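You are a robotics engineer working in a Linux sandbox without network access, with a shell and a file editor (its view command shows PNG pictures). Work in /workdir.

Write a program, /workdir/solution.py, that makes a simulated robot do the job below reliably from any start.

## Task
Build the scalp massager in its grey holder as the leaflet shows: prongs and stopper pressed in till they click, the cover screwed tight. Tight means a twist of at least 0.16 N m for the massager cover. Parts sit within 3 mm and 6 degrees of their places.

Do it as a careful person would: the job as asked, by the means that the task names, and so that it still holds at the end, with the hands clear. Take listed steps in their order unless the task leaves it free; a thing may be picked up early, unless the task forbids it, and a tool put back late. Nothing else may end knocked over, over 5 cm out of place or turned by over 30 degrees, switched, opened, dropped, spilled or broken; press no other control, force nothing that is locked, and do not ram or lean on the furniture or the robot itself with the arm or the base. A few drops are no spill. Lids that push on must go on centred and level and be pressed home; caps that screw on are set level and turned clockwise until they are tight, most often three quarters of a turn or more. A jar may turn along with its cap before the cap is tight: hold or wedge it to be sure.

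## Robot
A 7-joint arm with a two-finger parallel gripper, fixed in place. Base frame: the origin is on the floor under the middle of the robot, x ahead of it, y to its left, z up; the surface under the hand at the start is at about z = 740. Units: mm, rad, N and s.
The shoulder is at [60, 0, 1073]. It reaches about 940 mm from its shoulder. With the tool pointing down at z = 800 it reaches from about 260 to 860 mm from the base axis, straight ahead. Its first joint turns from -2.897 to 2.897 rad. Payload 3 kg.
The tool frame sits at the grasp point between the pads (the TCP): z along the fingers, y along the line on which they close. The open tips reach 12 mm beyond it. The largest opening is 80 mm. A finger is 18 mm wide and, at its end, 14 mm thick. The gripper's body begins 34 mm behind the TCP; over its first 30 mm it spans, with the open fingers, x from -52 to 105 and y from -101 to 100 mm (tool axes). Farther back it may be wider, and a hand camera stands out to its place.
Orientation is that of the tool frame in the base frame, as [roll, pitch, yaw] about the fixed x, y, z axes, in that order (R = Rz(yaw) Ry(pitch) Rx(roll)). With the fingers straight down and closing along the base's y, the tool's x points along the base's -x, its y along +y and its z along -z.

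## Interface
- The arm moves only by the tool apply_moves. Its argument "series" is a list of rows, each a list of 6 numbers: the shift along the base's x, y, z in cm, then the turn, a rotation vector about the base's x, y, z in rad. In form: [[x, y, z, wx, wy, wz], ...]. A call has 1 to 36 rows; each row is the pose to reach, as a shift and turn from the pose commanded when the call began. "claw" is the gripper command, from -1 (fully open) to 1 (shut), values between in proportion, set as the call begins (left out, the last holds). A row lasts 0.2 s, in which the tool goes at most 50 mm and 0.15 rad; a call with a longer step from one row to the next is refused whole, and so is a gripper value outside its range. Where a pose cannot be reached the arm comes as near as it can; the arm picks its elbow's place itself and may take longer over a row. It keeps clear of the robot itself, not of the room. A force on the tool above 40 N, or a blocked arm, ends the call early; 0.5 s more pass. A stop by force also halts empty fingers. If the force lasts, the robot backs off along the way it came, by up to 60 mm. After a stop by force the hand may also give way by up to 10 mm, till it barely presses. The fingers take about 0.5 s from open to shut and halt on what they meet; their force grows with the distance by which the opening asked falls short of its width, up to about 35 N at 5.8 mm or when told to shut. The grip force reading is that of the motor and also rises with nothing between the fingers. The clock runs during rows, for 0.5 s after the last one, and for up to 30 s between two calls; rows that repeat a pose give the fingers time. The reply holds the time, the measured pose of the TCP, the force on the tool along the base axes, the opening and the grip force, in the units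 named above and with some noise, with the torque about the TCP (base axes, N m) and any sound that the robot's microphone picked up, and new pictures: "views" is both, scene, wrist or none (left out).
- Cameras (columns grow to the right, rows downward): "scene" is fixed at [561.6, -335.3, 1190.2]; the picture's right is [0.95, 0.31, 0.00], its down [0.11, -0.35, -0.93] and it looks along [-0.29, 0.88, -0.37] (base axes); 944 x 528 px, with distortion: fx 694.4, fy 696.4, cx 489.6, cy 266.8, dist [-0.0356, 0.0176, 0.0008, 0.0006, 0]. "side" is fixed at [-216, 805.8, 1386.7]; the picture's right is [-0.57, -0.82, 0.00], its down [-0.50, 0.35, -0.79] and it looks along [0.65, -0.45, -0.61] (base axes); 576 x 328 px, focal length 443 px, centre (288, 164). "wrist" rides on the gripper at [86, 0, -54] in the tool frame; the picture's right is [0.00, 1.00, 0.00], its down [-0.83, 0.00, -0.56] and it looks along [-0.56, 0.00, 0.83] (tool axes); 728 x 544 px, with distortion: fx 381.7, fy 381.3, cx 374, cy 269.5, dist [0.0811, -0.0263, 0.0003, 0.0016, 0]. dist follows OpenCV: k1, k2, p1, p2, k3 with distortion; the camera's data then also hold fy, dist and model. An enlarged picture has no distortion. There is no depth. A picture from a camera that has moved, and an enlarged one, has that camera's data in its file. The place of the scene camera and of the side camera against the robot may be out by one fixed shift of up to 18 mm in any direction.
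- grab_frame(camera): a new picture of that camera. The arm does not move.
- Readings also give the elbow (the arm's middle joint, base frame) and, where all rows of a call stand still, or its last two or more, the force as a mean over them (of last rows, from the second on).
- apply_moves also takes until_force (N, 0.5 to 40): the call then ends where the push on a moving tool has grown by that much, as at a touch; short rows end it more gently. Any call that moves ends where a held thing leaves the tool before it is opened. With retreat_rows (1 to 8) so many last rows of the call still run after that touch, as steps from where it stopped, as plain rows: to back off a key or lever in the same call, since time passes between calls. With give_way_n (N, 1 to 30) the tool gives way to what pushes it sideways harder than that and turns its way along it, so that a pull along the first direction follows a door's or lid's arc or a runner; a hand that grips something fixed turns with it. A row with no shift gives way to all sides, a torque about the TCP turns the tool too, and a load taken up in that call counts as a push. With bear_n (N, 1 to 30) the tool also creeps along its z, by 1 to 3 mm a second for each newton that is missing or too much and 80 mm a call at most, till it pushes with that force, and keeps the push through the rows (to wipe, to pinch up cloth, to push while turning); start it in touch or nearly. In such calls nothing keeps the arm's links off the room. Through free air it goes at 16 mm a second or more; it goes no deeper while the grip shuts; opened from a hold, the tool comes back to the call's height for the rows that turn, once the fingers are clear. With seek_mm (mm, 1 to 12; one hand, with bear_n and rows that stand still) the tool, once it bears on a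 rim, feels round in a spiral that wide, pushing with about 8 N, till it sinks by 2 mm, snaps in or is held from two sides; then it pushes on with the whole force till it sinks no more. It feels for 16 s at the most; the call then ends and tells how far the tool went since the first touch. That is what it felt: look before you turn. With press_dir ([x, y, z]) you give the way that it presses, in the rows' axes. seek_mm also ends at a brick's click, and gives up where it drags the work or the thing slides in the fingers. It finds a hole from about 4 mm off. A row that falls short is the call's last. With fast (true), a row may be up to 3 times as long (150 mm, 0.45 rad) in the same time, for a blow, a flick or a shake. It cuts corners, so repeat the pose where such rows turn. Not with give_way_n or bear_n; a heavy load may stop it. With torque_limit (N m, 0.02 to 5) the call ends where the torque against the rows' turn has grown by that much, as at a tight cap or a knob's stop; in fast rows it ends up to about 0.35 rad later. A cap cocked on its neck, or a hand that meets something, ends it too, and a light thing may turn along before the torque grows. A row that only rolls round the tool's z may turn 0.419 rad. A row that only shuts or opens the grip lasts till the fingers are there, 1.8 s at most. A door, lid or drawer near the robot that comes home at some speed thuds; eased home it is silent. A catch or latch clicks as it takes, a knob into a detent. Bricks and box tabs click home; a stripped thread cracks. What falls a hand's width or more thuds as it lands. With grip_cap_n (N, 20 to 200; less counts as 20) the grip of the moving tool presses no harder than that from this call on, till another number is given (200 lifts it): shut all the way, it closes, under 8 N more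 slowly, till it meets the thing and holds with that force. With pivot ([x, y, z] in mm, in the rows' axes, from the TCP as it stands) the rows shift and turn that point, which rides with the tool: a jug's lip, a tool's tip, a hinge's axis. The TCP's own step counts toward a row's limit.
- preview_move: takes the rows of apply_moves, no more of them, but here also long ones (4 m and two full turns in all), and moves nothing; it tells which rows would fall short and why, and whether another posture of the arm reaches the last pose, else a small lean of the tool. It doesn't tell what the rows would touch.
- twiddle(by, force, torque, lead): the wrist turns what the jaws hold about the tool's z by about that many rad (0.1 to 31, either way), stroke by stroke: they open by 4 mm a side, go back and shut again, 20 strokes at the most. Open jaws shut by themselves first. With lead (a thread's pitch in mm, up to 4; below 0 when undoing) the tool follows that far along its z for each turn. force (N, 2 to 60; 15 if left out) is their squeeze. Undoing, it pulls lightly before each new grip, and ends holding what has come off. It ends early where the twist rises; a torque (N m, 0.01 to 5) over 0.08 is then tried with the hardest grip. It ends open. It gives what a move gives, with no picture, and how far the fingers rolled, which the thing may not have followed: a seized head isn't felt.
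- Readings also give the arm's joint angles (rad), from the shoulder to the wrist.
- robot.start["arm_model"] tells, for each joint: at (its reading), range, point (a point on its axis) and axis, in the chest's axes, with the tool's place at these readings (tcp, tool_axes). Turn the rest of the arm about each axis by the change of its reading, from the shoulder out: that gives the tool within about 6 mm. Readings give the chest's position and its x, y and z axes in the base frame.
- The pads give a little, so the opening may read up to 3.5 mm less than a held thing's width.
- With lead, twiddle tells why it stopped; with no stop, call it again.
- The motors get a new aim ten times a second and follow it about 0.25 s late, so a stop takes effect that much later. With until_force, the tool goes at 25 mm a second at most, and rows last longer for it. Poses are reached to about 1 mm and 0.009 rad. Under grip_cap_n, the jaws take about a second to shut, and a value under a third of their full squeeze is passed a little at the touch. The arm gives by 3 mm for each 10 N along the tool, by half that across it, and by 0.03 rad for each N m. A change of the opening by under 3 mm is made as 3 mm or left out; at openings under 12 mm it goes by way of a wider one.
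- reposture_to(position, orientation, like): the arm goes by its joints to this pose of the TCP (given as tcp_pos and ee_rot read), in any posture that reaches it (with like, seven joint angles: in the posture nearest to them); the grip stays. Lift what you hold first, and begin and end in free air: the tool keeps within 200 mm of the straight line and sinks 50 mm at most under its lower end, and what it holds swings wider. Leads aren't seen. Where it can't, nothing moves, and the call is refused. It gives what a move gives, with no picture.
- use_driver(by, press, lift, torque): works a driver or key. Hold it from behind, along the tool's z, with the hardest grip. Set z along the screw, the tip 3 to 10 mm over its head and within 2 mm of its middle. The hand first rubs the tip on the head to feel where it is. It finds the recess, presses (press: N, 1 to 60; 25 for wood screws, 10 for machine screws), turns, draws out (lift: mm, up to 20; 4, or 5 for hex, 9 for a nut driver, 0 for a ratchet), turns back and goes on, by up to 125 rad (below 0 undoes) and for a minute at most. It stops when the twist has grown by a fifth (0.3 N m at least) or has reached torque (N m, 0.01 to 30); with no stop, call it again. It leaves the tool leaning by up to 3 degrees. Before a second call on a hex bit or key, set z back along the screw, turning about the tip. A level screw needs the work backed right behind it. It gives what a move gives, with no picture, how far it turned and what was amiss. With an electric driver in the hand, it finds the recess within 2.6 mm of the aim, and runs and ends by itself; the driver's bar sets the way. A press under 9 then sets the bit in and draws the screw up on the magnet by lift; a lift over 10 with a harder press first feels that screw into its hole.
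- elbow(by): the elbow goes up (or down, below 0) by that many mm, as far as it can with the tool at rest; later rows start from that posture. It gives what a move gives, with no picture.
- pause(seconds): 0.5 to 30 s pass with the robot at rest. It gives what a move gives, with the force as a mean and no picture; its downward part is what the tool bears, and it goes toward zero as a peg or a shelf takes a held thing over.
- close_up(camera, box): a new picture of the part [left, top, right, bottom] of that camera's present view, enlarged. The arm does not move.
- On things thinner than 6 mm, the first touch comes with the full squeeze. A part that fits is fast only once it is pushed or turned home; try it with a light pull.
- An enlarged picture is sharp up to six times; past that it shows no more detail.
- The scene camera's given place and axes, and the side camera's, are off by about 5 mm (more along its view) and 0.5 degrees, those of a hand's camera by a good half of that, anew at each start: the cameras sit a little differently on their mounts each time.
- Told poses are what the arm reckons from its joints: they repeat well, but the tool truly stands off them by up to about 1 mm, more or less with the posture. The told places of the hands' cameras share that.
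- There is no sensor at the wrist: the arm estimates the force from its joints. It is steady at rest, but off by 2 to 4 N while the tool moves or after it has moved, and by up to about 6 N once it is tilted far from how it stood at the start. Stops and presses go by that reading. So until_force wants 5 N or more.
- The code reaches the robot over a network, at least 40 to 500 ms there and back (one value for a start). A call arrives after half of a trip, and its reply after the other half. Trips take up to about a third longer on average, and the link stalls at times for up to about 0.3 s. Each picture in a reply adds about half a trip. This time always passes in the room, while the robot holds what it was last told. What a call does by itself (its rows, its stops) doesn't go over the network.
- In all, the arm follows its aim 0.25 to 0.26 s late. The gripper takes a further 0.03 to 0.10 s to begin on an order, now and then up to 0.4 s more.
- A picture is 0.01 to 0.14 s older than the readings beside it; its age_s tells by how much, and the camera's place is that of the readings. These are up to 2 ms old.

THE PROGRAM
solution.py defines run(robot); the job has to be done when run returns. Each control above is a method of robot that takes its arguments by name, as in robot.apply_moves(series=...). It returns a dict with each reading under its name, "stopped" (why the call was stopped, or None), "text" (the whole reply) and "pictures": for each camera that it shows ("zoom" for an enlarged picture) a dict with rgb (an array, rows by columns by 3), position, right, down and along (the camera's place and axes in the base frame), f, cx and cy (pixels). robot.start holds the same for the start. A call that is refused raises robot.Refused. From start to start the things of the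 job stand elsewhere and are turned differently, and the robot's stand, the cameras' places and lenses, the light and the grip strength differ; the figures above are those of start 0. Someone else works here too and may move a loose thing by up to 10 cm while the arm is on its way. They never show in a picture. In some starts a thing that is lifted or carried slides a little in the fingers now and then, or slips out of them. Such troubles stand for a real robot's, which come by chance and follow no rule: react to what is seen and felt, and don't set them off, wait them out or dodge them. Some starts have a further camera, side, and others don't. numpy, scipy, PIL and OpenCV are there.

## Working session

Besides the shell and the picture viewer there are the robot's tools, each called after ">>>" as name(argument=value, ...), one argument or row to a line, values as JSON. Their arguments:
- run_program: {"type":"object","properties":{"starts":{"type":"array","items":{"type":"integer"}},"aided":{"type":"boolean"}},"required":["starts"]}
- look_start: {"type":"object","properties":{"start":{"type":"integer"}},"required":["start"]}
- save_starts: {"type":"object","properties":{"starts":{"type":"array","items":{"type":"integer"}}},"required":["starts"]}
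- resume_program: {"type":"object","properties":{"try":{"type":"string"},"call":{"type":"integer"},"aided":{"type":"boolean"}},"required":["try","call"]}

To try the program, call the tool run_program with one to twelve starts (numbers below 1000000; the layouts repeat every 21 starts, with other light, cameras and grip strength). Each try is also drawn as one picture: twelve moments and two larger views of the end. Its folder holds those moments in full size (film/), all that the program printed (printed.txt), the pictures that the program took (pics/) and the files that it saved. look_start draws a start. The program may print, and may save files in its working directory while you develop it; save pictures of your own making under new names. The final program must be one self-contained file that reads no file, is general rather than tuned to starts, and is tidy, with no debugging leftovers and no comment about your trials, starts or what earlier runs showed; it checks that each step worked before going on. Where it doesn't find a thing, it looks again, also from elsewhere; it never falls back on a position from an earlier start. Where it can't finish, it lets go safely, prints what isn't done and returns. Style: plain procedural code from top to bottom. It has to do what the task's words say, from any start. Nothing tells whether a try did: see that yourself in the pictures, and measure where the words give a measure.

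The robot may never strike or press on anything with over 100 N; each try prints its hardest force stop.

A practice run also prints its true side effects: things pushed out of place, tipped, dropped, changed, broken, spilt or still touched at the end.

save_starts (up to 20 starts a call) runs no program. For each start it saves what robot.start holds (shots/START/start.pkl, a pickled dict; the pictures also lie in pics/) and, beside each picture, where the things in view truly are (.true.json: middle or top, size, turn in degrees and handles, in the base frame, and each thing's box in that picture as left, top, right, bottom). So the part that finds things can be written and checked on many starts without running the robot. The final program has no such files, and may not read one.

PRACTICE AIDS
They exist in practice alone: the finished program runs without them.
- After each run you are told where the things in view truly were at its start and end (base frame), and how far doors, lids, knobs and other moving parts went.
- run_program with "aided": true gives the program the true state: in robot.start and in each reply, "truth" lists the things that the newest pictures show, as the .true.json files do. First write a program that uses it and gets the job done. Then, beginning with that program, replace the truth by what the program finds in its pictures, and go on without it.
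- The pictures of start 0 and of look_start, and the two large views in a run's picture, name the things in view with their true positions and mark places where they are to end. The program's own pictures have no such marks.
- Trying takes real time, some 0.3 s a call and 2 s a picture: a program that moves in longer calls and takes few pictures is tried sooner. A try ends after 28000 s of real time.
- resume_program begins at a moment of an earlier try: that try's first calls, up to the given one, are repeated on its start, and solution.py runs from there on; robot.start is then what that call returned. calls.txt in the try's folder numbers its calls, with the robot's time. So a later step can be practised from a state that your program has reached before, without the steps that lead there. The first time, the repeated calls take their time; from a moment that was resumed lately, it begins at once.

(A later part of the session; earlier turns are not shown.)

```bash
cd /workdir && cat dev/d_vision.py dev/e_search.py
```

```text
# ---------------------------------------------------------------- pictures and outlines

CAMERA_IN_TOOL = np.array([86.0, 0.0, -54.0])
WOOD = np.array([200.0, 172.0, 130.0])   # every picture is scaled so that the table has this colour

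# Each of these is above zero where a pixel has the thing's colour.
COLOURS = {
    'holder': lambda r, g, b: np.minimum(25 - (r - b), 0.8 * (150 - g)),
    'plate': lambda r, g, b: np.minimum(0.5 * (r - 95), 2 * (b - 0.8 * r)),
    'prong': lambda r, g, b: r + b - 2.15 * g - 6,
    'head': lambda r, g, b: r + b - 2.15 * g - 6,
    'heads': lambda r, g, b: r + b - 2.15 * g - 6,
    'tank': lambda r, g, b: np.minimum(1.5 * r - 1.2 * g - b - 3, 3 * (g - b)),
    'cover': lambda r, g, b: g - 1.15 * r - 6,
    'stopper': lambda r, g, b: np.minimum(0.5 * (r - 95), 2 * (b - 0.8 * r)),
    'leaflet': lambda r, g, b: b - 0.8 * r + 5,
    'plate holes': lambda r, g, b: hollows(b, 0.8),
    'block holes': lambda r, g, b: hollows(r, 0.5),
    'tank mouth': lambda r, g, b: hollows(r, 0.8),
}
LOOKS = {'plate': ('plate', 'plate holes'), 'block': ('block holes',), 'tank': ('tank', 'tank mouth')}


def hollows(image, share):
    """Above zero in spots that are darker than this share of their surroundings."""
    return share * cv2.morphologyEx(image.copy(), cv2.MORPH_CLOSE, np.ones((71, 71))) - image


def is_wood(rgb):
    red, green, blue = np.moveaxis(np.log(rgb + 8), -1, 0)
    return (np.abs(red - green - 0.16) < 0.24) & (np.abs(green - blue - 0.36) < 0.24)


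def develop(shot):
    """A picture of the wrist camera, freed from distortion and from colour cast."""
    lens = np.array([[shot['f'], 0, shot['cx']], [0, shot['fy'], shot['cy']], [0, 0, 1]])
    rgb = cv2.GaussianBlur(shot['rgb'].astype(np.float32), (0, 0), 0.8)
    rgb = cv2.undistort(rgb, lens, np.array(shot['dist']))
    wood = is_wood(rgb)
    if wood.mean() > 0.03:
        arm['gain'] = (WOOD / np.median(rgb[wood], 0)).astype(np.float32)
    told = pose(shot['position'], np.array([shot['right'], shot['down'], shot['along']]).T)
    return {'rgb': rgb * arm['gain'], 'lens': lens, 'told': told, 'tool': arm['tool'], 'opening': arm['opening']}


def colour(picture, kind):
    if kind not in picture:
        picture[kind] = COLOURS[kind](*np.moveaxis(picture['rgb'], -1, 0))
    return picture[kind]


def camera(picture):
    return picture['told'] @ arm['mount']


def pixels(picture, points):
    seen = apply(inv(camera(picture)), points) @ picture['lens'].T
    return seen[..., :2] / np.maximum(seen[..., 2:], 1e-3)


def on_level(picture, spots, height):
    """Where the rays through these pixels meet a level plane."""
    eye = camera(picture)
    rays = np.c_[spots, np.ones(len(spots))] @ inv(picture['lens']).T @ eye[:3, :3].T
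    return eye[:3, 3] + rays * (height - eye[2, 3]) / np.minimum(rays[:, 2:], -1e-3)


def sample(image, spots, outside=np.nan):
    return map_coordinates(image, [spots[..., 1], spots[..., 0]], order=1, cval=outside)


def blocked(picture, points, things):
    """Which points are out of the picture, or behind the fingers or one of these things."""
    eye = camera(picture)[:3, 3]
    hidden = np.isnan(sample(picture['rgb'][..., 0], pixels(picture, points)))
    ways = unit(eye - points)[:, None]
    near_eye = eye - ways * np.arange(50, 125, 2.0)[:, None]
    before = np.arange(50, 125, 2.0) < np.linalg.norm(eye - points, axis=1)[:, None]
    hidden |= (inside(fingers(picture['opening'] - 1), apply(inv(picture['tool']), near_eye)) & before).any(1)
    for thing in things:
        local = apply(inv(thing['place']), points[:, None] + ways * np.arange(2, 100, 2.0)[:, None])
        if np.linalg.norm(local[:, ::8], axis=2).min(initial=999) < 140:
            hidden |= inside(SHAPES[thing['kind']], local).any(1)
    return hidden


def outline(kind, place, picture):
    """Points on a thing's outline as the camera sees it, and the way out of the thing at each."""
    points, along, one, other = creases(kind)
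    rays = points - apply(inv(place), camera(picture)[:3, 3])
    rim = (rays * one).sum(1) * (rays * other).sum(1) < 0
    points, rays, between_facets = points[rim], unit(rays[rim]), (one + other)[rim]
    out = unit(np.cross(along[rim], rays))
    out *= np.sign((out * between_facets).sum(1, keepdims=True))
    steps = np.r_[np.arange(-70, 70, 2.5), np.arange(-4.4, 4.5, 0.8)][:, None]
    free = ~inside(SHAPES[kind], (points + 0.3 * out)[:, None] + rays[:, None] * steps).any(1)
    return apply(place, points[free]), out[free] @ place[:3, :3].T


def edges(kind, place, picture, others, reach):
    """The visible outline: its points, the ways out, and how far out (mm) the picture has the edge.

    The last is NaN where no edge of the thing's colour lies within reach. The fourth result is the
    size of a pixel at each point.
    """
    found = []
    for look in LOOKS.get(kind, [kind]):
        points, out = outline(look, place, picture)
        things = list(others) + [{'kind': kind, 'place': place}] * (look != kind)
        seen = ~blocked(picture, points + 0.7 * out + 0.5 * UP, things) & ~blocked(picture, points - 0.7 * out + 0.5 * UP, things)
        points, out = points[seen], out[seen]
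        size = 1 / np.linalg.norm(pixels(picture, points + out) - pixels(picture, points), axis=1)
        found.append((points, out, nearest_edge(picture, look, points, out, size, reach), size))
    return [np.concatenate(part) for part in zip(*found)]


def nearest_edge(picture, look, points, out, size, reach):
    span = int(2 * reach / np.median(size)) + 4 if len(points) else 4
    steps = np.arange(-span - 4, span + 5) / 2
    lines = points[:, None] + (size[:, None] * steps)[..., None] * out[:, None]
    values = sample(colour(picture, look), pixels(picture, lines))
    within, beyond = values[:, :-8], values[:, 8:]
    fall = values[:, 3:-5] - values[:, 5:-3]
    worth = np.where((within > 0) & (beyond < 0.3 * within) & (within - beyond > 14), fall, 0)
    peak = (fall >= np.roll(fall, 1, 1)) & (fall >= np.roll(fall, -1, 1))
    worth = (worth * peak * np.exp(-(steps[4:-4] * 2 / span) ** 2))[:, 1:-1]
    best, rows = np.nan_to_num(worth).argmax(1) + 1, np.arange(len(points))
    a, b, c = (fall[rows, best + k] for k in (-1, 0, 1))
    offset = (steps[4:-4][best] + (c - a) / (4 * (2 * b - a - c) + 1e-6)) * size
    return np.where(worth[rows, best - 1] > 0, offset, np.nan)


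def leverage(points, out, frame):
    """How far each point moves outward as its thing shifts (mm) and turns (degrees) in a frame."""
    out = out @ frame[:3, :3]
    return np.c_[out, np.radians(np.cross(apply(inv(frame), points), out))]


def nudge(step):
    return pose(step[:3], Rotation.from_rotvec(step[3:], degrees=True).as_matrix())


def robust_step(matches, spread, done, reach, worth=25):
    """The least-squares step from matches (leverage, offsets, pixel sizes) and a prior of this spread.

    Neighbouring matches err alike, so all of them together count as no more than worth.
    """
    rows, offsets, sizes = (np.concatenate(part) for part in zip(*matches))
    found = np.isfinite(offsets)
    rows, offsets, sizes = rows[found], offsets[found], sizes[found]
    prior = np.diag(1 / np.maximum(spread, 1e-3) ** 2)
    step = np.zeros(len(spread))
    for scale in (reach, reach / 2, reach / 4, reach / 6):
        misfit = (offsets - rows @ step) / np.maximum(scale, 0.6 * sizes)
        weights = 1 / (1 + misfit ** 2) ** 2 / (0.5 * sizes) ** 2 / max(1, len(rows) / worth)
        step = np.linalg.solve(rows.T * weights @ rows + prior, rows.T * weights @ offsets - prior @ done)
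    return step


def fit(kind, guess, pictures, spread, others=(), reach=6.0, frame=None):
    """The pose near a guess whose outline agrees best with the pictures, and the share that agrees.

    spread: how far the guess may be off, along (mm) and about (degrees) the axes of the frame, which
    are those of the base through the thing's origin unless given.
    """
    frame = pose(guess[:3, 3]) if frame is None else frame
    done = np.zeros(6)
    for reach in np.geomspace(reach, 1.2, 4 + int(reach / 4)):
        moved = frame @ nudge(done)
        found = [edges(kind, moved @ inv(frame) @ guess, picture, others, reach) for picture in pictures]
        matches = [(leverage(points, out, moved), offsets, sizes) for points, out, offsets, sizes in found]
        done = done + robust_step(matches, np.array(spread, float), done, reach)
    place = frame @ nudge(done) @ inv(frame) @ guess
    return place, agreement(kind, place, pictures, others)


def agreement(kind, place, pictures, others=()):
    """The share of a thing's visible outline that the pictures bear out; little counts where little shows."""
    found = [edges(kind, place, picture, others, 1.5) for picture in pictures]
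    good = np.concatenate([np.abs(offsets) < 0.3 + 2 * sizes for _, _, offsets, sizes in found])
    return good.sum() / max(len(good), 0.6 * len(outline(LOOKS.get(kind, [kind])[0], place, pictures[0])[0]), 1)


# ---------------------------------------------------------------- finding things on the table

SPAN = 500   # the maps reach this far to each side of world['middle']

# How each thing rests, the height at which it is best told from above, and the turns worth trying.
RESTING = {
    'holder': (np.eye(4), 6, range(0, 90, 10)),
    'leaflet': (turn('x', -27), 0, range(0, 360, 6)),
    'block': (np.eye(4), 40, range(0, 180, 4)),
    'stopper': (flat(0, 0, 40), 54, [0]),
    'plate': (np.eye(4), 9, range(0, 180, 10)),
    'tank': (np.eye(4), 38, [0]),
    'cover': (np.eye(4), 42, [0]),
    'prong': (flat(8, 0, 6.9) @ turn('y', 83), 7, range(0, 180, 12)),
}
# What the view from above leaves open.
VARIANTS = {'prong': [turn('z', 0), turn('z', 180)], 'leaflet': [pose((x, 0, 0)) for x in (-90, -45, 0, 45, 90)]}
CONVINCING = {'holder': 0.7, 'leaflet': 0.35, 'block': 0.45, 'stopper': 0.55, 'plate': 0.55, 'tank': 0.4, 'cover': 0.4,
              'prong': 0.6}


def cells(points, size):
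    """Row and column of the map cell under each point."""
    index = np.clip(np.rint((points[..., :2] - world['middle'][:2] + SPAN) / size), 0, 2 * SPAN // size)
    return index[..., 0].astype(int), index[..., 1].astype(int)


def cell_points(size, height=TABLE):
    steps = np.arange(-SPAN, SPAN + 1, size)
    return np.stack(np.meshgrid(steps, steps, [0], indexing='ij'), -1)[:, :, 0] + [*world['middle'][:2], height]


def top_view(pictures, test, height, size):
    """For each map cell at this height, the share of the pictures that show it and pass the test there."""
    grid, layers = cell_points(size, height), []
    for picture in pictures:
        image = np.where(picture['rgb'].any(-1), test(picture), np.nan).astype(np.float32)
        for solid in fingers(picture['opening']):
            spots = pixels(picture, apply(picture['tool'], corners(solid).reshape(-1, 3)))
            cv2.fillConvexPoly(image, cv2.convexHull(spots.astype(np.int32)), np.nan)
        layers.append(sample(image, pixels(picture, grid)))
    return np.nansum(layers, 0) / np.maximum(np.isfinite(layers).sum(0), 1)


def round_kernel(radius):
    return cv2.getStructuringElement(cv2.MORPH_ELLIPSE, (2 * int(radius) + 1,) * 2)


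def stamp(look, place, size):
    """A filter that answers with 1 where a thing, turned as given, is seen from above."""
    spots = np.rint(apply(place, skin(look))[:, :2] / size).astype(int)
    half = np.abs(spots).max() + 3
    shape = np.zeros((2 * half + 1,) * 2, np.float32)
    shape[tuple((spots + half).T)] = 1
    band = cv2.dilate(shape, round_kernel(2)) - shape
    if look == 'leaflet':   # it hides what is behind it
        band *= size * np.tensordot(place[:2, 1], np.indices(shape.shape) - half, 1) < 40
    return shape / shape.sum() - band / band.sum()


def lie_down(place):
    """The pose in which a prong comes to rest here, on the table or on the holder's or block's foot."""
    way = heading(bearing(place[:3, 2]))
    z, _, radius = SHAPES['prong'][0]['profile'].T
    points = np.array([*place[:2, 3], TABLE + 2]) + z[:, None] * way
    ground = np.zeros(len(z))
    for thing in known('holder', 'block'):
        foot = SHAPES[thing['kind']][:1]
        ground[inside(foot, apply(inv(thing['place']), points))] = foot[0]['profile'][-1, 0]
    slopes = np.linspace(-0.2, 0.4, 61)
    heights = (ground + radius - slopes[:, None] * (z + 5)).max(1)
    slope = slopes[heights.argmin()]
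    height = TABLE + heights.min() + 5 * slope
    return flat(*place[:2, 3], height, bearing(way)) @ turn('y', 90 - np.degrees(np.arcsin(slope)))


def fit_resting(kind, guess, pictures, others, reach):
    if kind != 'prong':
        return fit(kind, guess, pictures, (reach, reach, 7 if kind == 'holder' else 0.7, 0, 0, 10 * (len(RESTING[kind][2]) > 1)), others, reach)
    guess, _ = fit(kind, lie_down(guess), pictures, (reach, reach, 3, 4, 4, 15), others, reach)
    place, quality = fit(kind, lie_down(guess), pictures, (2, 2, 0.5, 2, 2, 5), others, 2)
    return lie_down(place), quality


def known(*kinds, but=None):
    return [thing for thing in world['things'] if thing is not but and (not kinds or thing['kind'] in kinds)]


def loose(*kinds):
    return [thing for thing in known(*kinds) if not thing['set']]


def forget(thing):
    world['things'] = known(but=thing)


def search(kind, pictures, count=1):
    """Add up to count things of this kind that the pictures show to the known ones."""
    rest, height, yaws = RESTING[kind]
    look = LOOKS.get(kind, [kind])[0]
    size = {'leaflet': 8, 'holder': 4}.get(kind, 2)
    share = top_view(pictures, lambda picture: colour(picture, look) > 0, TABLE + height, size)
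    if kind == 'prong':
        share -= cv2.morphologyEx(share, cv2.MORPH_OPEN, round_kernel(9))
    share *= world['area'][::size // 2, ::size // 2]
    for thing in known(kind):
        share = erase(share, thing, size)
    stamps = [stamp(look, turn('z', yaw) @ rest, size) for yaw in yaws]
    for _ in range(count + 4):
        scores = np.array([cv2.filter2D(share, -1, each, borderType=cv2.BORDER_CONSTANT) for each in stamps])
        if kind == 'leaflet':
            scores *= [(cell_points(size) - world['middle']) @ heading(yaw + 90) > 0 for yaw in yaws]
        if scores.max() < 0.08:
            return
        k, *cell = np.unravel_index(scores.argmax(), scores.shape)
        spot = cell_points(size)[tuple(cell)][:2]
        guesses = [flat(*spot, TABLE, yaws[k]) @ variant @ rest for variant in VARIANTS.get(kind, [np.eye(4)])]
        place, quality = max((fit_resting(kind, guess, pictures, known(), 3 * size) for guess in guesses), key=second)
        dbg('     try', kind, np.round(place[:3, 3], 1), round(scores.max(), 2), round(quality, 2)) if DEBUG or quality < CONVINCING[kind] else 0  # DEV
        twice = any(np.linalg.norm(middle_of(thing) - middle_of({'kind': kind, 'place': place})) < 6 for thing in known())
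        convincing = quality > CONVINCING[kind] + max(0, 0.25 - scores.max()) and not twice
        if convincing:
            world['things'].append({'kind': kind, 'place': place, 'set': kind in ('holder', 'leaflet')})
            count -= 1
        if count == 0:
            return
        share = erase(share, {'kind': look, 'place': place if convincing else guesses[len(guesses) // 2]}, size)


def middle_of(thing):
    return apply(thing['place'], skin(thing['kind']).mean(0))


def second(pair):
    return pair[1]


def erase(image, thing, size, margin=3):
    covered = np.zeros(image.shape, np.uint8)
    covered[cells(apply(thing['place'], skin(thing['kind'])), size)] = 1
    return image * (cv2.dilate(covered, round_kernel(margin / size)) == 0)


def map_table(pictures):
    """Where bare wood shows, and the table's extent."""
    wood = top_view(pictures, lambda picture: is_wood(picture['rgb']), TABLE, 2) > 0.15
    wood = cv2.morphologyEx(wood.astype(np.uint8), cv2.MORPH_OPEN, round_kernel(4))
    if not wood.any():
        raise Trouble('the table is not to be seen')
    _, labels, stats, _ = cv2.connectedComponentsWithStats(wood)
    top = labels == 1 + stats[1:, cv2.CC_STAT_AREA].argmax()
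    world['wood'] = wood
    world['table'] = cv2.fillConvexPoly(np.zeros_like(wood), cv2.convexHull(cv2.findNonZero(top.astype(np.uint8))), 1)
    world['area'] = world['table']
```

```bash
cd /workdir && cat dev/f_room.py dev/g_motion.py dev/h_survey.py
```

```text
# ---------------------------------------------------------------- keeping clear of things

MARGINS = np.array([0.8, 2, 3.5, 5, 8, 12, 18])
TALLEST = 1010.0     # nothing on the table stands higher than the leaflet
MAST = (-160, 160)   # the post on the robot's own stand


def build_roofs(but=()):
    """Height maps of everything except these things, grown by each of the margins."""
    heights = world['clutter'].copy()
    for thing in known():
        if not any(thing is other for other in but):
            points = apply(thing['place'], skin(thing['kind']))
            np.maximum.at(heights, cells(points, 1), points[:, 2].astype(np.float32))
    roofs, grown = [], 0
    for margin in MARGINS:
        heights = cv2.dilate(heights, round_kernel(round(margin) - grown))
        grown = round(margin)
        roofs.append(heights + np.float32(margin))
    world['roofs'] = np.dstack(roofs)


def margins_kept(points):
    """For each of a stack of point sets, how many of the margins all its points keep."""
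    if 'roofs' not in world:
        return (points[..., 2].min(-1)[:, None] > TALLEST + MARGINS).sum(1)
    return (points[..., 2:] > world['roofs'][cells(points, 1)]).all(1).sum(1)


@cache
def hand_skin(opening):
    """Points on the fingers, including the room that they close through, and on the rest of the hand."""
    gap = box((-9.5, 9.5), (-opening / 2, opening / 2), (11.9, 12))
    return box_skin(fingers(opening) + [gap], 3.0), box_skin(HAND_BODY, 9.0)


def hand_room(tools, opening, load=None):
    """A grade for the room round the hand and its load at each tool pose: 0 collides, 5 is ample."""
    tips, body = hand_skin(round(opening))
    if load is not None:
        tips = np.r_[tips, apply(load['hold'], skin(load['kind'])[::23])]
    grades = []
    for some in np.array_split(tools, len(tools) // 100 + 1):
        bulk = apply(some, body)
        over_table = (bulk[..., 2].min(1)[:, None] > TABLE + MARGINS).sum(1)
        grades.append(np.minimum(margins_kept(apply(some, tips)), np.minimum(margins_kept(bulk), over_table) - 2))
    return np.clip(np.concatenate(grades), 0, 5)


BALL = unit(np.array([p for p in itertools.product((-2, -1, 0, 1, 2), repeat=3) if max(np.abs(p)) == 2], float))


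def arm_clear(joints):
    """Whether the arm, taken as a row of balls, keeps off the mast, the table and the things on it."""
    points, axes, tools = forward(joints)
    elbow, wrist = points[:, 3], points[:, 4]
    balls = [(apply(tools, (0, 0, -190)), 52), (wrist + 50 * axes[:, 5], 52), (wrist - 50 * axes[:, 5], 52)]
    balls += [(wrist + share * (elbow - wrist), 55 + 30 * share) for share in (0, 0.2, 0.4, 0.6, 0.8, 1)]
    surface = np.concatenate([middle[:, None] + radius * BALL for middle, radius in balls], 1)
    off_mast = np.linalg.norm(points[:, 2:, :2] - MAST, axis=2).min(1) > 135
    return (margins_kept(surface) >= 6) & (surface[..., 2].min(1) > TABLE + 10) & off_mast


def postures(route):
    """Postures at the first of these tool poses from which the arm can follow them all, the nearest first."""
    joints, good = solve(route[-1], seed_postures(route[-1]), 40, relax=True)
    for target in route[::-1]:
        joints = joints[good]
        if len(joints) == 0:
            return joints
        joints, good = solve(target, joints, 6)
        good &= (joint_room(joints) > 0.08) & (np.abs(joints[:, 2]) < 1.6) & arm_clear(joints)
    for refused in arm['refused']:
        good &= np.abs(joints - refused).max(1) > 0.25
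    return np.array(sorted(joints[good], key=effort))


def effort(joints):
    """What a posture costs: the way there, and nearness to the joints' ends."""
    way = np.abs(joints - arm['joints']) @ (1, 1, 1, 1, 0.7, 0.7, 0.35)
    return way + abs(joints[2]) + 0.5 * abs(joints[4]) + 8 * max(0, 0.35 - joint_room(joints))


def choose(options, least=1):
    """The best of the options that is clear and within reach, with its posture; or None.

    An option holds a cost, the fingers' opening, and a route: tool poses joined by straight moves.
    """
    options = [{**option, 'cost': option['cost'] + 5 * times_failed(option['route'][-1])}
               for option in options if within_reach(option['route'][-1])]
    options.sort(key=lambda option: option['cost'])
    best, bound = None, np.inf
    for batch in (options[k:k + 120] for k in range(0, len(options), 120)):
        if batch[0]['cost'] >= bound:
            break
        for opening in {option['opening'] for option in batch}:
            some = [option for option in batch if option['opening'] == opening]
            for option, grade in zip(some, hand_room(np.array([option['route'][-1] for option in some]), opening)):
                option['grade'] = grade
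        for option in sorted((option for option in batch if option['grade'] >= least), key=price):
            if price(option) >= bound:
                break
            option['grade'] = hand_room(waypoints(option['route'], 6), option['opening']).min()
            found = postures(waypoints(option['route'], 45)) if option['grade'] >= least else []
            if len(found) and price(option) + 0.4 * effort(found[0]) < bound:
                best, bound = {**option, 'joints': found[0]}, price(option) + 0.4 * effort(found[0])
    return best


def price(option):
    return option['cost'] + (9, 6, 3.5, 2, 1, 0)[option['grade']]


def times_failed(tool):
    return sum(np.abs((tool - other) * (30, 30, 30, 1)).max() < 7 for other in arm['failed'])


def within_reach(tool):
    return np.linalg.norm(apply(tool, (0, 0, -207)) - arm['points'][0]) < 795


def waypoints(route, spacing):
    found = [route[0][None]]
    for start, end in zip(route, route[1:]):
        distance, angle = apart(start, end)
        count = int(max(distance, 120 * angle) / spacing) + 1
        found.append(between(start, end, np.arange(1, count + 1) / count))
    return np.concatenate(found)


def lifted(joints, height):
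    """A posture like this one with the hand at least so high, drawn in where the arm is far out."""
    tool = forward(joints[None])[2][0]
    target = raised(tool, max(0, height - tool[2, 3]))
    inward = -heading(bearing(tool[:3, 3] - arm['points'][0]))
    for pull in (0, 30, 70, 120):
        found, good = solve(pose(pull * inward) @ target, joints[None], 20)
        if good[0] and joint_room(found[0]) > 0.05:
            return found[0]
    return joints


def joint_path(goal, load):
    """Postures on a clear way to the goal, as low as the things in between allow."""
    ends = np.array([arm['joints'], goal])
    first, last = hand_room(forward(ends)[2], arm['opening'], load)
    for ample, height in itertools.product((4, 2), (0, 830, 870, 910, 960, 1020, 1090)):
        path = np.array([ends[0], lifted(ends[0], height), lifted(goal, height), goal])
        counts = [int(np.abs(b - a).max() / 0.03) + 2 for a, b in zip(path, path[1:])]
        steps = np.concatenate([np.linspace(a, b, count) for a, b, count in zip(path, path[1:], counts)])
        gain = np.arange(len(steps)) // (4 if ample == 4 else 8)
        wanted = np.minimum(ample, np.minimum(first + gain, last + gain[::-1]))
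        if (hand_room(forward(steps)[2], arm['opening'], load) >= wanted).all() and arm_clear(steps)[gain > 1].all():
            return path
    raise Trouble('there is no clear way for the arm')


# ---------------------------------------------------------------- moving

def note(reply):
    arm['tool'] = pose(reply['tcp_pos'], Rotation.from_euler('xyz', reply['ee_rot']).as_matrix())
    arm['joints'], arm['opening'] = np.array(reply['joint angles']), reply['opening']
    heard = [line for line in reply['text'].splitlines() if line.startswith('heard')]
    arm['clicks'] += sum('snap' in line or 'click' in line for line in heard)
    return reply


def stay(rows=1, **options):
    return note(arm['robot'].apply_moves(series=[[0.0] * 6] * rows, **options))


def look():
    return develop(stay(views='wrist')['pictures']['wrist'])


def set_opening(width):
    """The gripper skips small changes, so these go by way of a wider opening."""
    for step in (8, 0) if 0.7 < abs(width - arm['opening']) < 4 < width else (0,):
        stay(2, claw=float(np.clip(1 - (width + step) / 40, -1, 1)))


def glide(target, stride=25.0, **options):
    """Move in a straight line, by stride mm a row. Tells whether a force ended the move."""
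    if apart(arm['tool'], target)[1] > 0.1:
        stride = min(stride, 17)
    steps = waypoints([arm['tool'], target], stride)[1:]
    for batch in np.array_split(steps, len(steps) // 36 + 1):
        shifts = (batch[:, :3, 3] - arm['tool'][:3, 3]) / 10
        turns = Rotation.from_matrix(batch[:, :3, :3] @ arm['tool'][:3, :3].T).as_rotvec()
        if note(arm['robot'].apply_moves(series=np.c_[shifts, turns].tolist(), **options))['stopped']:
            return True
    return False


def settle(target, stride=25.0, within=0.45):
    """Move through free air to a pose, and correct what is left."""
    for _ in range(3):
        if glide(target, stride):
            raise Trouble('the hand was stopped on its way')
        distance, angle = apart(arm['tool'], target)
        if distance < within and angle < within / 70:
            return
    if distance > 2.0 or angle > 0.03:
        raise Trouble('the hand did not get to its place')


def feel_down(target, force, beyond=0.0):
    """Go down to a pose, or so far beyond it, till the push has grown by force. Gives the height left."""
    if arm['tool'][2, 3] < target[2, 3] + 12 or not glide(raised(target, 8), 5, until_force=force):
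        glide(raised(target, -beyond), 2, until_force=force)
    return arm['tool'][2, 3] - target[2, 3]


def swing_to(joints):
    """One stretch by the joints. Tells whether the arm took the posture that was asked for."""
    tool = forward(joints[None])[2][0]
    angles = Rotation.from_matrix(tool[:3, :3]).as_euler('xyz')
    try:
        reply = arm['robot'].reposture_to(position=tool[:3, 3].tolist(), orientation=angles.tolist(), like=joints.tolist())
    except arm['robot'].Refused:
        dbg('   REFUSED', sys.exc_info()[1], show(arm['tool']), '->', show(tool), arm['joints'].round(2), joints.round(2))  # DEV
        return False
    if note(reply)['stopped']:
        raise Trouble(f"the arm was stopped on its way: {reply['stopped'].split(';')[0]}")
    if np.abs(arm['joints'] - joints).max() > 0.15: dbg('   posture off', (arm['joints'] - joints).round(2), joints.round(2)) # DEV
    return np.abs(arm['joints'] - joints).max() < 0.2


def travel(goal, load=None):
    """Go by the joints to a posture, in short stretches along a clear way."""
    for stretch in (0.6, 0.3):
        path, stops = joint_path(goal, load), []
        for start, end in zip(path, path[1:]):
            count = int(np.ceil((np.abs(end - start) / (1, 1, 1, 1, 2, 2, 3)).max() / stretch - 0.01))
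            stops += list(np.linspace(start, end, count + 1)[1:])
        if all(map(swing_to, stops)):
            return
    arm['refused'].append(goal)
    raise Trouble('the arm does not take the posture that is needed')


def rise(height):
    """Lift the hand straight up to a height, drawing it in where the arm is far out."""
    if arm['tool'][2, 3] < height - 2:
        glide(forward(lifted(arm['joints'], height)[None])[2][0], 35)


def view_from_above(point, height):
    """A picture of a point on the table, from as nearly overhead as the arm can get."""
    outward = bearing(point - arm['points'][0])
    options = []
    for yaw, slant in itertools.product(range(-180, 180, 30), (0, 12, 24, 36)):
        eye = [*point[:2], TABLE] + height * (UP - np.tan(np.radians(slant)) * heading(outward))
        aim = Rotation.from_rotvec(-slant * heading(outward + 90), degrees=True).as_matrix()
        tool = pose(eye, aim) @ hand_down((0, 0, 0), outward + yaw, 34) @ pose(-CAMERA_IN_TOOL)
        options.append({'cost': slant / 5, 'opening': round(arm['opening']), 'route': [tool]})
    best = choose(options, least=4)
    if best is None:
        raise Trouble('no place to look from')
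    travel(best['joints'])
    return look()


# ---------------------------------------------------------------- the survey

WANTED = {'cover': 1, 'tank': 1, 'plate': 1, 'stopper': 1, 'prong': 5}


def find_holder():
    """Sweep the camera to both sides of where the hand started, till the holder shows. Gives pictures of it."""
    facing = bearing(arm['zero tool'][:3, 3] - arm['points'][0])
    for radius, side in itertools.product((680, 540), (0, -28, 28, -56, 56, -84, 84)):
        world.clear()
        world.update(things=[], middle=arm['points'][0] + radius * heading(facing + side))
        arm['mount'] = np.eye(4)
        try:
            pictures = [view_from_above(world['middle'], 430)]
            map_table(pictures)
            search('holder', pictures)
            for holder in known('holder'):
                world['middle'] = holder['place'][:3, 3].copy()
                pictures = turn_over_holder(1050, (-2.3, 0.8))
                calibrate([pictures])
                if agreement('holder', holder['place'], pictures) > CONVINCING['holder']:
                    return pictures
        except Trouble:
            continue
    raise Trouble('the holder is not to be seen')


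def turn_over_holder(height, rolls):
    """Pictures of the holder between which only the last joint turns."""
    out = world['middle'] - arm['points'][0]
    spot = world['middle'] - heading(bearing(out)) * max(0, np.hypot(*out[:2]) - 720)
    found = postures([hand_down((*spot[:2], height), bearing(out) + 180)])
    if len(found) == 0:
        raise Trouble('the holder is out of reach')
    pictures = []
    for roll in sorted(rolls, key=lambda roll: abs(roll - arm['joints'][6])):
        travel(np.r_[found[0][:6], roll])
        pictures.append(look())
    return pictures


def calibrate(groups):
    """Find how the wrist camera truly sits, from groups of pictures of the holder.

    The arm's own error is the same within a group, so the holder may shift a little between groups.
    """
    holder = known('holder')[0]
    spread = np.r_[3, 3, 7, [0.4] * 3, 20, 20, 0, 0, 0, 20, [0.6, 0.6, 0.4] * len(groups)]
    done = np.r_[arm['mount'][:3, 3], Rotation.from_matrix(arm['mount'][:3, :3]).as_rotvec(degrees=True),
                 np.zeros(len(spread) - 6)]
    start = holder['place'] = flat(*holder['place'][:2, 3], TABLE, bearing(holder['place'][:3, 0]))
    for reach in (16, 12, 8, 5, 3, 2, 1.2, 1.2):
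        matches = []
        for k, group in enumerate(groups):
            shift = slice(12 + 3 * k, 15 + 3 * k)
            place = pose(done[shift]) @ holder['place']
            for picture in group:
                points, out, offsets, sizes = edges('holder', place, picture, known(but=holder), reach)
                rows = np.zeros((len(points), len(spread)))
                rows[:, :6], rows[:, 6:12] = -leverage(points, out, camera(picture)), leverage(points, out, place)
                rows[:, shift] = out
                matches.append((rows, offsets, sizes))
        done = done + robust_step(matches, spread, done, reach, 40 * len(matches))
        arm['mount'], holder['place'] = nudge(done[:6]), start @ nudge(done[6:12])
    holder['place'] = pose(done[-3:] * (1, 1, 0)) @ holder['place']
    dbg('mount', done[:6].round(2).tolist(), done[12:].round(1).tolist()) # DEV


def find_notches(pictures):
    """Turn the holder's pose so that x runs through the notches, where the lip's dark inner edge is missing."""
    holder = known('holder')[0]
    section = [(r, y, SEAT + 1.5) for r in np.arange(39, 46, 0.5) for y in (-5, 0, 5)]
    roughness = []
    for quarter in range(4):
        points = apply(holder['place'] @ turn('z', 90 * quarter), section)
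        shades = np.log([sample(picture['rgb'][..., 1], pixels(picture, points)) + 5 for picture in pictures])
        roughness.append(np.nansum(shades.std(1)))
    dbg('notch', np.round(roughness, 2)) # DEV
    if roughness[0] + roughness[2] > roughness[1] + roughness[3]:
        holder['place'] = holder['place'] @ turn('z', 90)


def find_parts(pictures):
    """Search the pictures for whatever is still missing. Tells whether all is found."""
    if not known('block'):
        search('block', pictures)
        for block in known('block'):
            ends = [block['place'] @ turn('z', yaw) for yaw in (0, 180)]
            block['place'] = max(ends, key=lambda end: fit('stopper', end @ STOPPER_ON_BLOCK, pictures, [1] * 3 + [0] * 3)[1])
    for kind, count in WANTED.items():
        if len(known(kind)) < count:
            search(kind, pictures, count - len(known(kind)))
    return bool(known('block')) and all(len(known(kind)) == count for kind, count in WANTED.items())


def map_clutter():
    """Whatever covers the wood and is none of the known things counts as a tall obstacle."""
    covered = world['table'] * (1 - world['wood'])
    for thing in known():
        covered = erase(covered, thing, 2, 20)
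    covered = cv2.morphologyEx(covered, cv2.MORPH_OPEN, round_kernel(9))
    height = TABLE + 85 if known('leaflet') else TALLEST
    world['clutter'] = (covered.repeat(2, 0).repeat(2, 1)[:-1, :-1] * height).astype(np.float32)


def overhead_spots():
    """Places to look down from: first four that cover the work area, then more in between."""
    rings = [(215, 45), (190, 0), (330, 22), (330, 67), (90, 45)]
    return [apply(known('holder')[0]['place'], radius * heading(first + 90 * k)) for radius, first in rings for k in range(4)]


def find_missing(pictures, spots):
    """Search these pictures, and then new ones from over the spots, till all parts are known."""
    spots = list(spots)
    while not find_parts(pictures):
        if not spots:
            missing = [kind for kind, count in WANTED.items() if len(known(kind)) < count]
            raise Trouble(f"not to be seen: {', '.join(missing or ['block'])}")
        try:
            pictures = pictures + [view_from_above(spots.pop(0), 420)]
        except Trouble:
            rise(1070)


def drop_vanished(picture):
    """Forget the loose things whose places this picture shows to be empty. Tells whether there were any."""
    before = len(known())
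    for thing in loose():
        offsets = edges(thing['kind'], thing['place'], picture, known(but=thing), 2.5)[2]
        whole = len(outline(LOOKS.get(thing['kind'], [thing['kind']])[0], thing['place'], picture)[0])
        if len(offsets) > max(10, 0.6 * whole) and np.isfinite(offsets).mean() < 0.25:
            dbg('   vanished', thing['kind'], thing['place'][:3, 3].round(), len(offsets), whole, np.isfinite(offsets).mean().round(2))  # DEV
            forget(thing)
    return len(known()) < before


def review():
    """Look over the work area, and find again whatever has been moved."""
    build_roofs()
    picture = view_from_above(world['middle'], 400)
    drop_vanished(picture)
    find_missing([picture], overhead_spots())


def survey():
    rise(1070)
    high = find_holder()
    spots = overhead_spots()
    pictures = [view_from_above(spot, 420) for spot in spots[:4]] + high
    map_table(pictures)
    search('leaflet', pictures)
    world['area'] = cv2.dilate(world['table'], round_kernel(15))
    for leaflet in known('leaflet'):
        foot = flat(*leaflet['place'][:3, 3], bearing(leaflet['place'][:3, 0]))
        world['area'] *= apply(inv(foot), cell_points(2))[..., 1] < 0
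    find_missing(pictures, spots[4:])
    map_clutter()
    build_roofs()
    low = turn_over_holder(885, (-2.9, -0.8, 1.3))
    calibrate([high, low])
    find_notches(low)
```

```bash
cd /workdir && cat dev/i_grasps.py
```

```text
# ---------------------------------------------------------------- ways to take and to bring the parts

HOVER = 45.0
COLLAR = 2.5   # where the fingers take a prong by its collar, along its axis

# Round parts: the lowest height of the fingers on them, and their width there.
KNOBS = {'tank': (51.0, 21.2), 'cover': (52.5, 43.2), 'stopper': (3.5, 20.9)}

# How far above its seat a part is carried in, and how far above it the camera has a look first.
LEAD_IN = {'plate': (14, 46), 'prong': (20, 58), 'tank': (26, 42), 'cover': (72, 72), 'stopper': (16, 24)}


def reaching(point, yaw, tilt=0, roll=0, depth=0.0):
    """A tool pose in which the fingers pass a point by depth."""
    lowest = 12 * np.cos(np.radians(tilt)) + 9 * abs(np.sin(np.radians(tilt)))
    return hand_down(point, yaw, 0, roll) @ pose((0, 0, depth - lowest)) @ turn('y', tilt)


def viewpoint(tool, height):
    """A pose above this one and drawn back, so that the camera looks down on what lies under it."""
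    tilt = np.degrees(np.arcsin(tool[2, 0]))
    back = np.clip(55 + 1.9 * tilt, -30, 65) * heading(bearing(tool[:3, 0]) + 180)
    return pose(back + UP * height) @ tool


def grasp(tool, held, opening, width, cost, family, final=True):
    """An option for taking a part, which then has the pose held.

    The grasps of a family hold it alike. Only a final one may serve to build it in.
    """
    return {'route': [raised(tool, HOVER), tool], 'hold': inv(tool) @ held, 'opening': round(opening),
            'width': width, 'cost': cost, 'family': family, 'final': final}


def knob_grasps(kind, place):
    ledge, width = KNOBS[kind]
    point = apply(place, (0, 0, ledge))
    found = [grasp(reaching(point, yaw, tilt), place, width + slack, width, abs(tilt) / 8 + 20 / slack, tilt)
             for yaw in range(0, 360, 15) for tilt in (0, 15, -15, 30, -30, 42, -42, 54, -54) for slack in (22, 10)]
    for option in found:
        option['route'].insert(0, viewpoint(option['route'][-1], HOVER))
    return found


def plate_grasps(place):
    """The plate is taken by one of its ears."""
    found = []
    for ear, camera_out, tilt, opening in itertools.product((0, 180), (0, 180), (0, 15, -15, 30, -30), (28, 21)):
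        tool = reaching(apply(place @ turn('z', ear), (-52.5, 0, 7.5)), bearing(place[:3, 0]) + ear + camera_out, tilt)
        cost = abs(tilt) / 8 + camera_out / 120 + 2 * (opening < 28)
        found.append(grasp(tool, place, opening, 12, cost, (camera_out, tilt)))
    return found


def prong_grasps(place):
    """Grasps across a lying prong: square to it, or askew so that the closing fingers turn it into line.

    It can be set upright if it is taken by its collar, with the fingers leaning toward its tip.
    """
    spots = [(COLLAR, 0, 25), (COLLAR, 0, 20), (15.5, 0, 23), (15.5, 0, 17), (-11, 0, 22), (-11, 0, 17), (-18, 0, 16)]
    spots += [(z, side * skew, opening) for side in (1, -1)
              for z, skew, opening in ((15.5, 12, 27), (COLLAR, 15, 29), (-11, 15, 25))]
    found = []
    for z, skew, opening in spots:
        point = apply(place, (0, 0, z))
        held = flat(*point, skew) @ pose(-point) @ place
        if skew and margins_kept(apply(raised(held, 2.5), skin('prong')[None, ::5]))[0] == 0:
            continue
        for side, slant, roll in itertools.product((1, -1), (-54, -42, -28, -14, 0, 12, 24, 32, 38, 44, 54), (0, 6, -6)):
            for depth in (7, 5.5, 4.3, 3.2):
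                upright = z == COLLAR and slant >= 24 and skew == 0 and depth > 4
                tool = reaching(point, bearing(-side * held[:3, 2]), side * slant, roll, depth)
                cost = (abs(slant - 38) / 6 if upright else abs(slant) / 12) + abs(roll) / 4 + abs(skew) / 9
                cost += 0.7 * (7 - depth) + 2 * (opening < 21) + (z != COLLAR)
                if 1 < lowest_corner(tool, opening) - TABLE < (3 if skew else 12):
                    found.append(grasp(tool, held, opening, 11.2, cost, (side, slant), upright))
    return found


def lengthwise_grasps(place):
    """Grasps from the head to the tip of a prong that lies close along something."""
    tipward, tip, found = bearing(-place[:3, 2]), apply(place, (0, 0, -30)), []
    for side, slope, offset, opening in itertools.product((1, -1), (0, 5, 10), (0, 4, -4), (62, 57)):
        middle = np.array([*apply(place, (0, 0, -8))[:2], tip[2] + 22 * np.tan(np.radians(slope))])
        tool = reaching(middle + offset * heading(tipward + 90), tipward + 90 * side, 0, -side * slope, 1.8)
        cost = 5 + slope / 3 + abs(offset) / 3 + 2 * (opening < 60)
        if lowest_corner(tool, opening) > TABLE + 0.5:
            found.append(grasp(tool, place, opening, 49, cost, 'lengthwise', False))
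    return found


def lowest_corner(tool, opening):
    return apply(tool, [(x, side * (opening / 2 + 13), 12) for x in (-9, 9) for side in (-1, 1)])[:, 2].min()


def grasps(kind, place):
    if kind == 'prong':
        return prong_grasps(place) + lengthwise_grasps(place)
    return plate_grasps(place) if kind == 'plate' else knob_grasps(kind, place)


def plan_delivery(kind, hold, seat):
    """The best way to bring a part that is held like this to its seat, by way of a look at the seat."""
    above, peek = LEAD_IN[kind]
    options = []
    for yaw in (0, 180) if kind == 'plate' else range(0, 360, 15):
        tool = seat @ turn('z', yaw) @ inv(hold)
        route = [viewpoint(tool, peek), raised(tool, peek), raised(tool, above), tool]
        options.append({'route': route, 'opening': round(RELEASE[kind]), 'cost': 0, 'yaw': yaw})
    return choose(options)


RELEASE = {'plate': 24, 'prong': 22, 'tank': 34, 'cover': 58, 'stopper': 34}   # the opening that lets a part go


def plan_grasp(part, seat=None):
    """The best grasp of a part with which it can go straight to its seat or, given none, to a free place."""
    kind = part['kind']
    build_roofs(but=[part])
    options = [option for option in grasps(kind, part['place']) if option['final'] or seat is None]
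    while True:
        best = choose(options)
        if best is None:
            return None
        hold = best['hold']
        if seat is None:
            build_roofs()
            onward = plan_parking(kind, hold, best['width'], part['place'][:3, 3])
        else:
            build_roofs(but=[part] + known('tank') * (kind == 'cover'))
            onward = plan_delivery(kind, hold, seat)
        if onward:
            return best
        options = [option for option in options if option['family'] != best['family']]
        build_roofs(but=[part])


def open_ground():
    """For each cell of the table's map: how far it is from things and from the edge, and from the handiest reach."""
    free = (world['roofs'][::2, ::2, 0] < TABLE) * world['table'] * world['area']
    radius = np.linalg.norm((cell_points(2) - arm['points'][0])[..., :2], axis=2)
    return 2 * cv2.distanceTransform(free, cv2.DIST_L2, 5), np.abs(radius - np.clip(radius, 480, 660))


def ease(place):
    """The grade of the room for the plainest grasps of a prong."""
    tools = [reaching(apply(place, (0, 0, z)), bearing(place[:3, 2]) + yaw, tilt, depth=5.5)
             for z in (COLLAR, 15.5, -11) for yaw in (0, 180) for tilt in (0, 20, -20)]
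    return (hand_room(np.array(tools), 23) * [within_reach(tool) for tool in tools]).max()


def shoved(place, z, way):
    """Where a prong comes to lie as its end at z is pushed along a heading: pairs of a length and a pose.

    It swings round like a trailer that is backed, unless something beside it guides it.
    """
    spine, step, found = [(0, 0, along) for along in range(-30, 17, 3)], 5 * heading(way), []
    for length in range(5, 105, 5):
        end, angle = apply(place, (0, 0, z)), np.radians(way - bearing(-z * place[:3, 2]))
        guesses = [flat(*(end + step), swing * np.sin(angle)) @ pose(-end) @ place for swing in (-7.7, 0)]
        free = [guess for guess in guesses if margins_kept(apply(raised(guess, -1.5), spine)[None])[0]]
        if not free or (np.cos(angle) < 0.3 and length > 30):
            break
        place = free[0]
        found.append((length, lie_down(place)))
    return found[2::3]


def pushers(place, z, way, length):
    """Options for pushing a prong's end at z along a heading, with an edge of the shut fingers."""
    frame = flat(*apply(place, (0, 0, z)), way)
    body, found = apply(inv(frame) @ place, skin('prong')[::3]), []
    for yaw, ahead, side, shift, under in itertools.product(range(0, 360, 90), (0, 15, 30, -15), (0, 12, -12, 24, -24),
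                                                            (0, 1, -1), (4.5, 2)):
        depth, width = (14, 9) if yaw % 180 else (9, 14)
        aside = shift * (width - 4)
        before = body[np.abs(body[:, 1] - aside) < width + 3 + abs(side) / 5]
        gap = 4 + (np.tan(np.radians(max(ahead, 0))) * (before[:, 2] + under) - before[:, 0]).max()
        start = frame @ pose((-gap, 0, -under)) @ turn('y', ahead) @ turn('x', side) @ hand_down((-depth, aside, 12), yaw)
        if lowest_corner(start, 0) > TABLE + 0.4 and gap < 22:
            view = viewpoint(pose(apply(place, (0, 0, -8)), start[:3, :3]), 70)
            route = [view, raised(start, HOVER), start, pose((gap + length) * heading(way)) @ start]
            cost = (abs(ahead) + abs(side)) / 15 + abs(shift) / 2 + (under < 3)
            found.append({'route': route, 'opening': 0, 'cost': cost, 'by tip': z < 0})
    return found


def plan_shove(prong):
    """The best way to push a prong out into the open by one of its ends."""
    build_roofs(but=[prong])
    room, far = open_ground()
    inland = cv2.erode(world['table'] * world['area'], round_kernel(20))
    outcomes = []
    for z, angle in itertools.product((12, -28), range(0, 360, 12)):
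        way = bearing(prong['place'][:3, 2]) + angle
        for length, place in shoved(prong['place'], z, way):
            cell = cells(apply(place, (0, 0, -8)), 2)
            cost = length / 40 + 1.6 * (5 - ease(place)) + max(0, 50 - room[cell]) / 12 + far[cell] / 60
            outcomes += [(cost, z, way, length, place)] * int(inland[cell])
    best = None
    for cost, z, way, length, place in sorted(outcomes, key=lambda outcome: outcome[0]):
        if best and cost + 3 > price(best):
            break
        plan = choose([{**option, 'cost': cost + option['cost']} for option in pushers(prong['place'], z, way, length)])
        if plan and (best is None or price(plan) < price(best)):
            best = plan
            best['outcome'] = place  # DEV
    return best


def free_spots(kind, near, count=8):
    """Places on the table that have room for a part and are easy to reach; a tall one keeps out of the way."""
    (room, far), grid = open_ground(), cell_points(2)
    worth = np.minimum(room, 75) - 0.08 * np.linalg.norm(grid - near, axis=2) - 0.3 * far
    worth[room < (45 if kind in ('prong', 'stopper') else 62)] = -np.inf
    for thing in known('prong', 'holder') * (kind in ('tank', 'cover')):
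        worth -= np.maximum(0, 170 - np.linalg.norm(grid - thing['place'][:3, 3], axis=2))
    spots = []
    while len(spots) < count and worth.max() > -np.inf:
        spots.append(grid[np.unravel_index(worth.argmax(), worth.shape)])
        worth[np.linalg.norm(grid - spots[-1], axis=2) < 45] = -np.inf
    return spots


def plan_parking(kind, hold, width, near):
    """Where to put a held part down so that it is easy to take again."""
    options = []
    for (rank, spot), yaw in itertools.product(enumerate(free_spots(kind, near)), range(0, 360, 30)):
        place = flat(*spot, yaw) @ (pose((0, 0, 8)) if kind == 'stopper' else RESTING[kind][0])
        tool = place @ inv(hold)
        again = reaching(apply(place, (0, 0, 14)), yaw + 180, 38, depth=7) if kind == 'prong' else tool
        room = hand_room(again[None], 24)[0]
        if room >= 3:
            options.append({'route': [raised(tool, HOVER), tool], 'opening': round(width + 12),
                            'cost': rank / 2 + 5 - room, 'place': place, 'again': again})
    while True:
        best = choose(options)
        if best is None or choose([grasp(best['again'], best['place'], 24, 0, 0, None)]):
            return best
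        options = [option for option in options if option['place'] is not best['place']]
```

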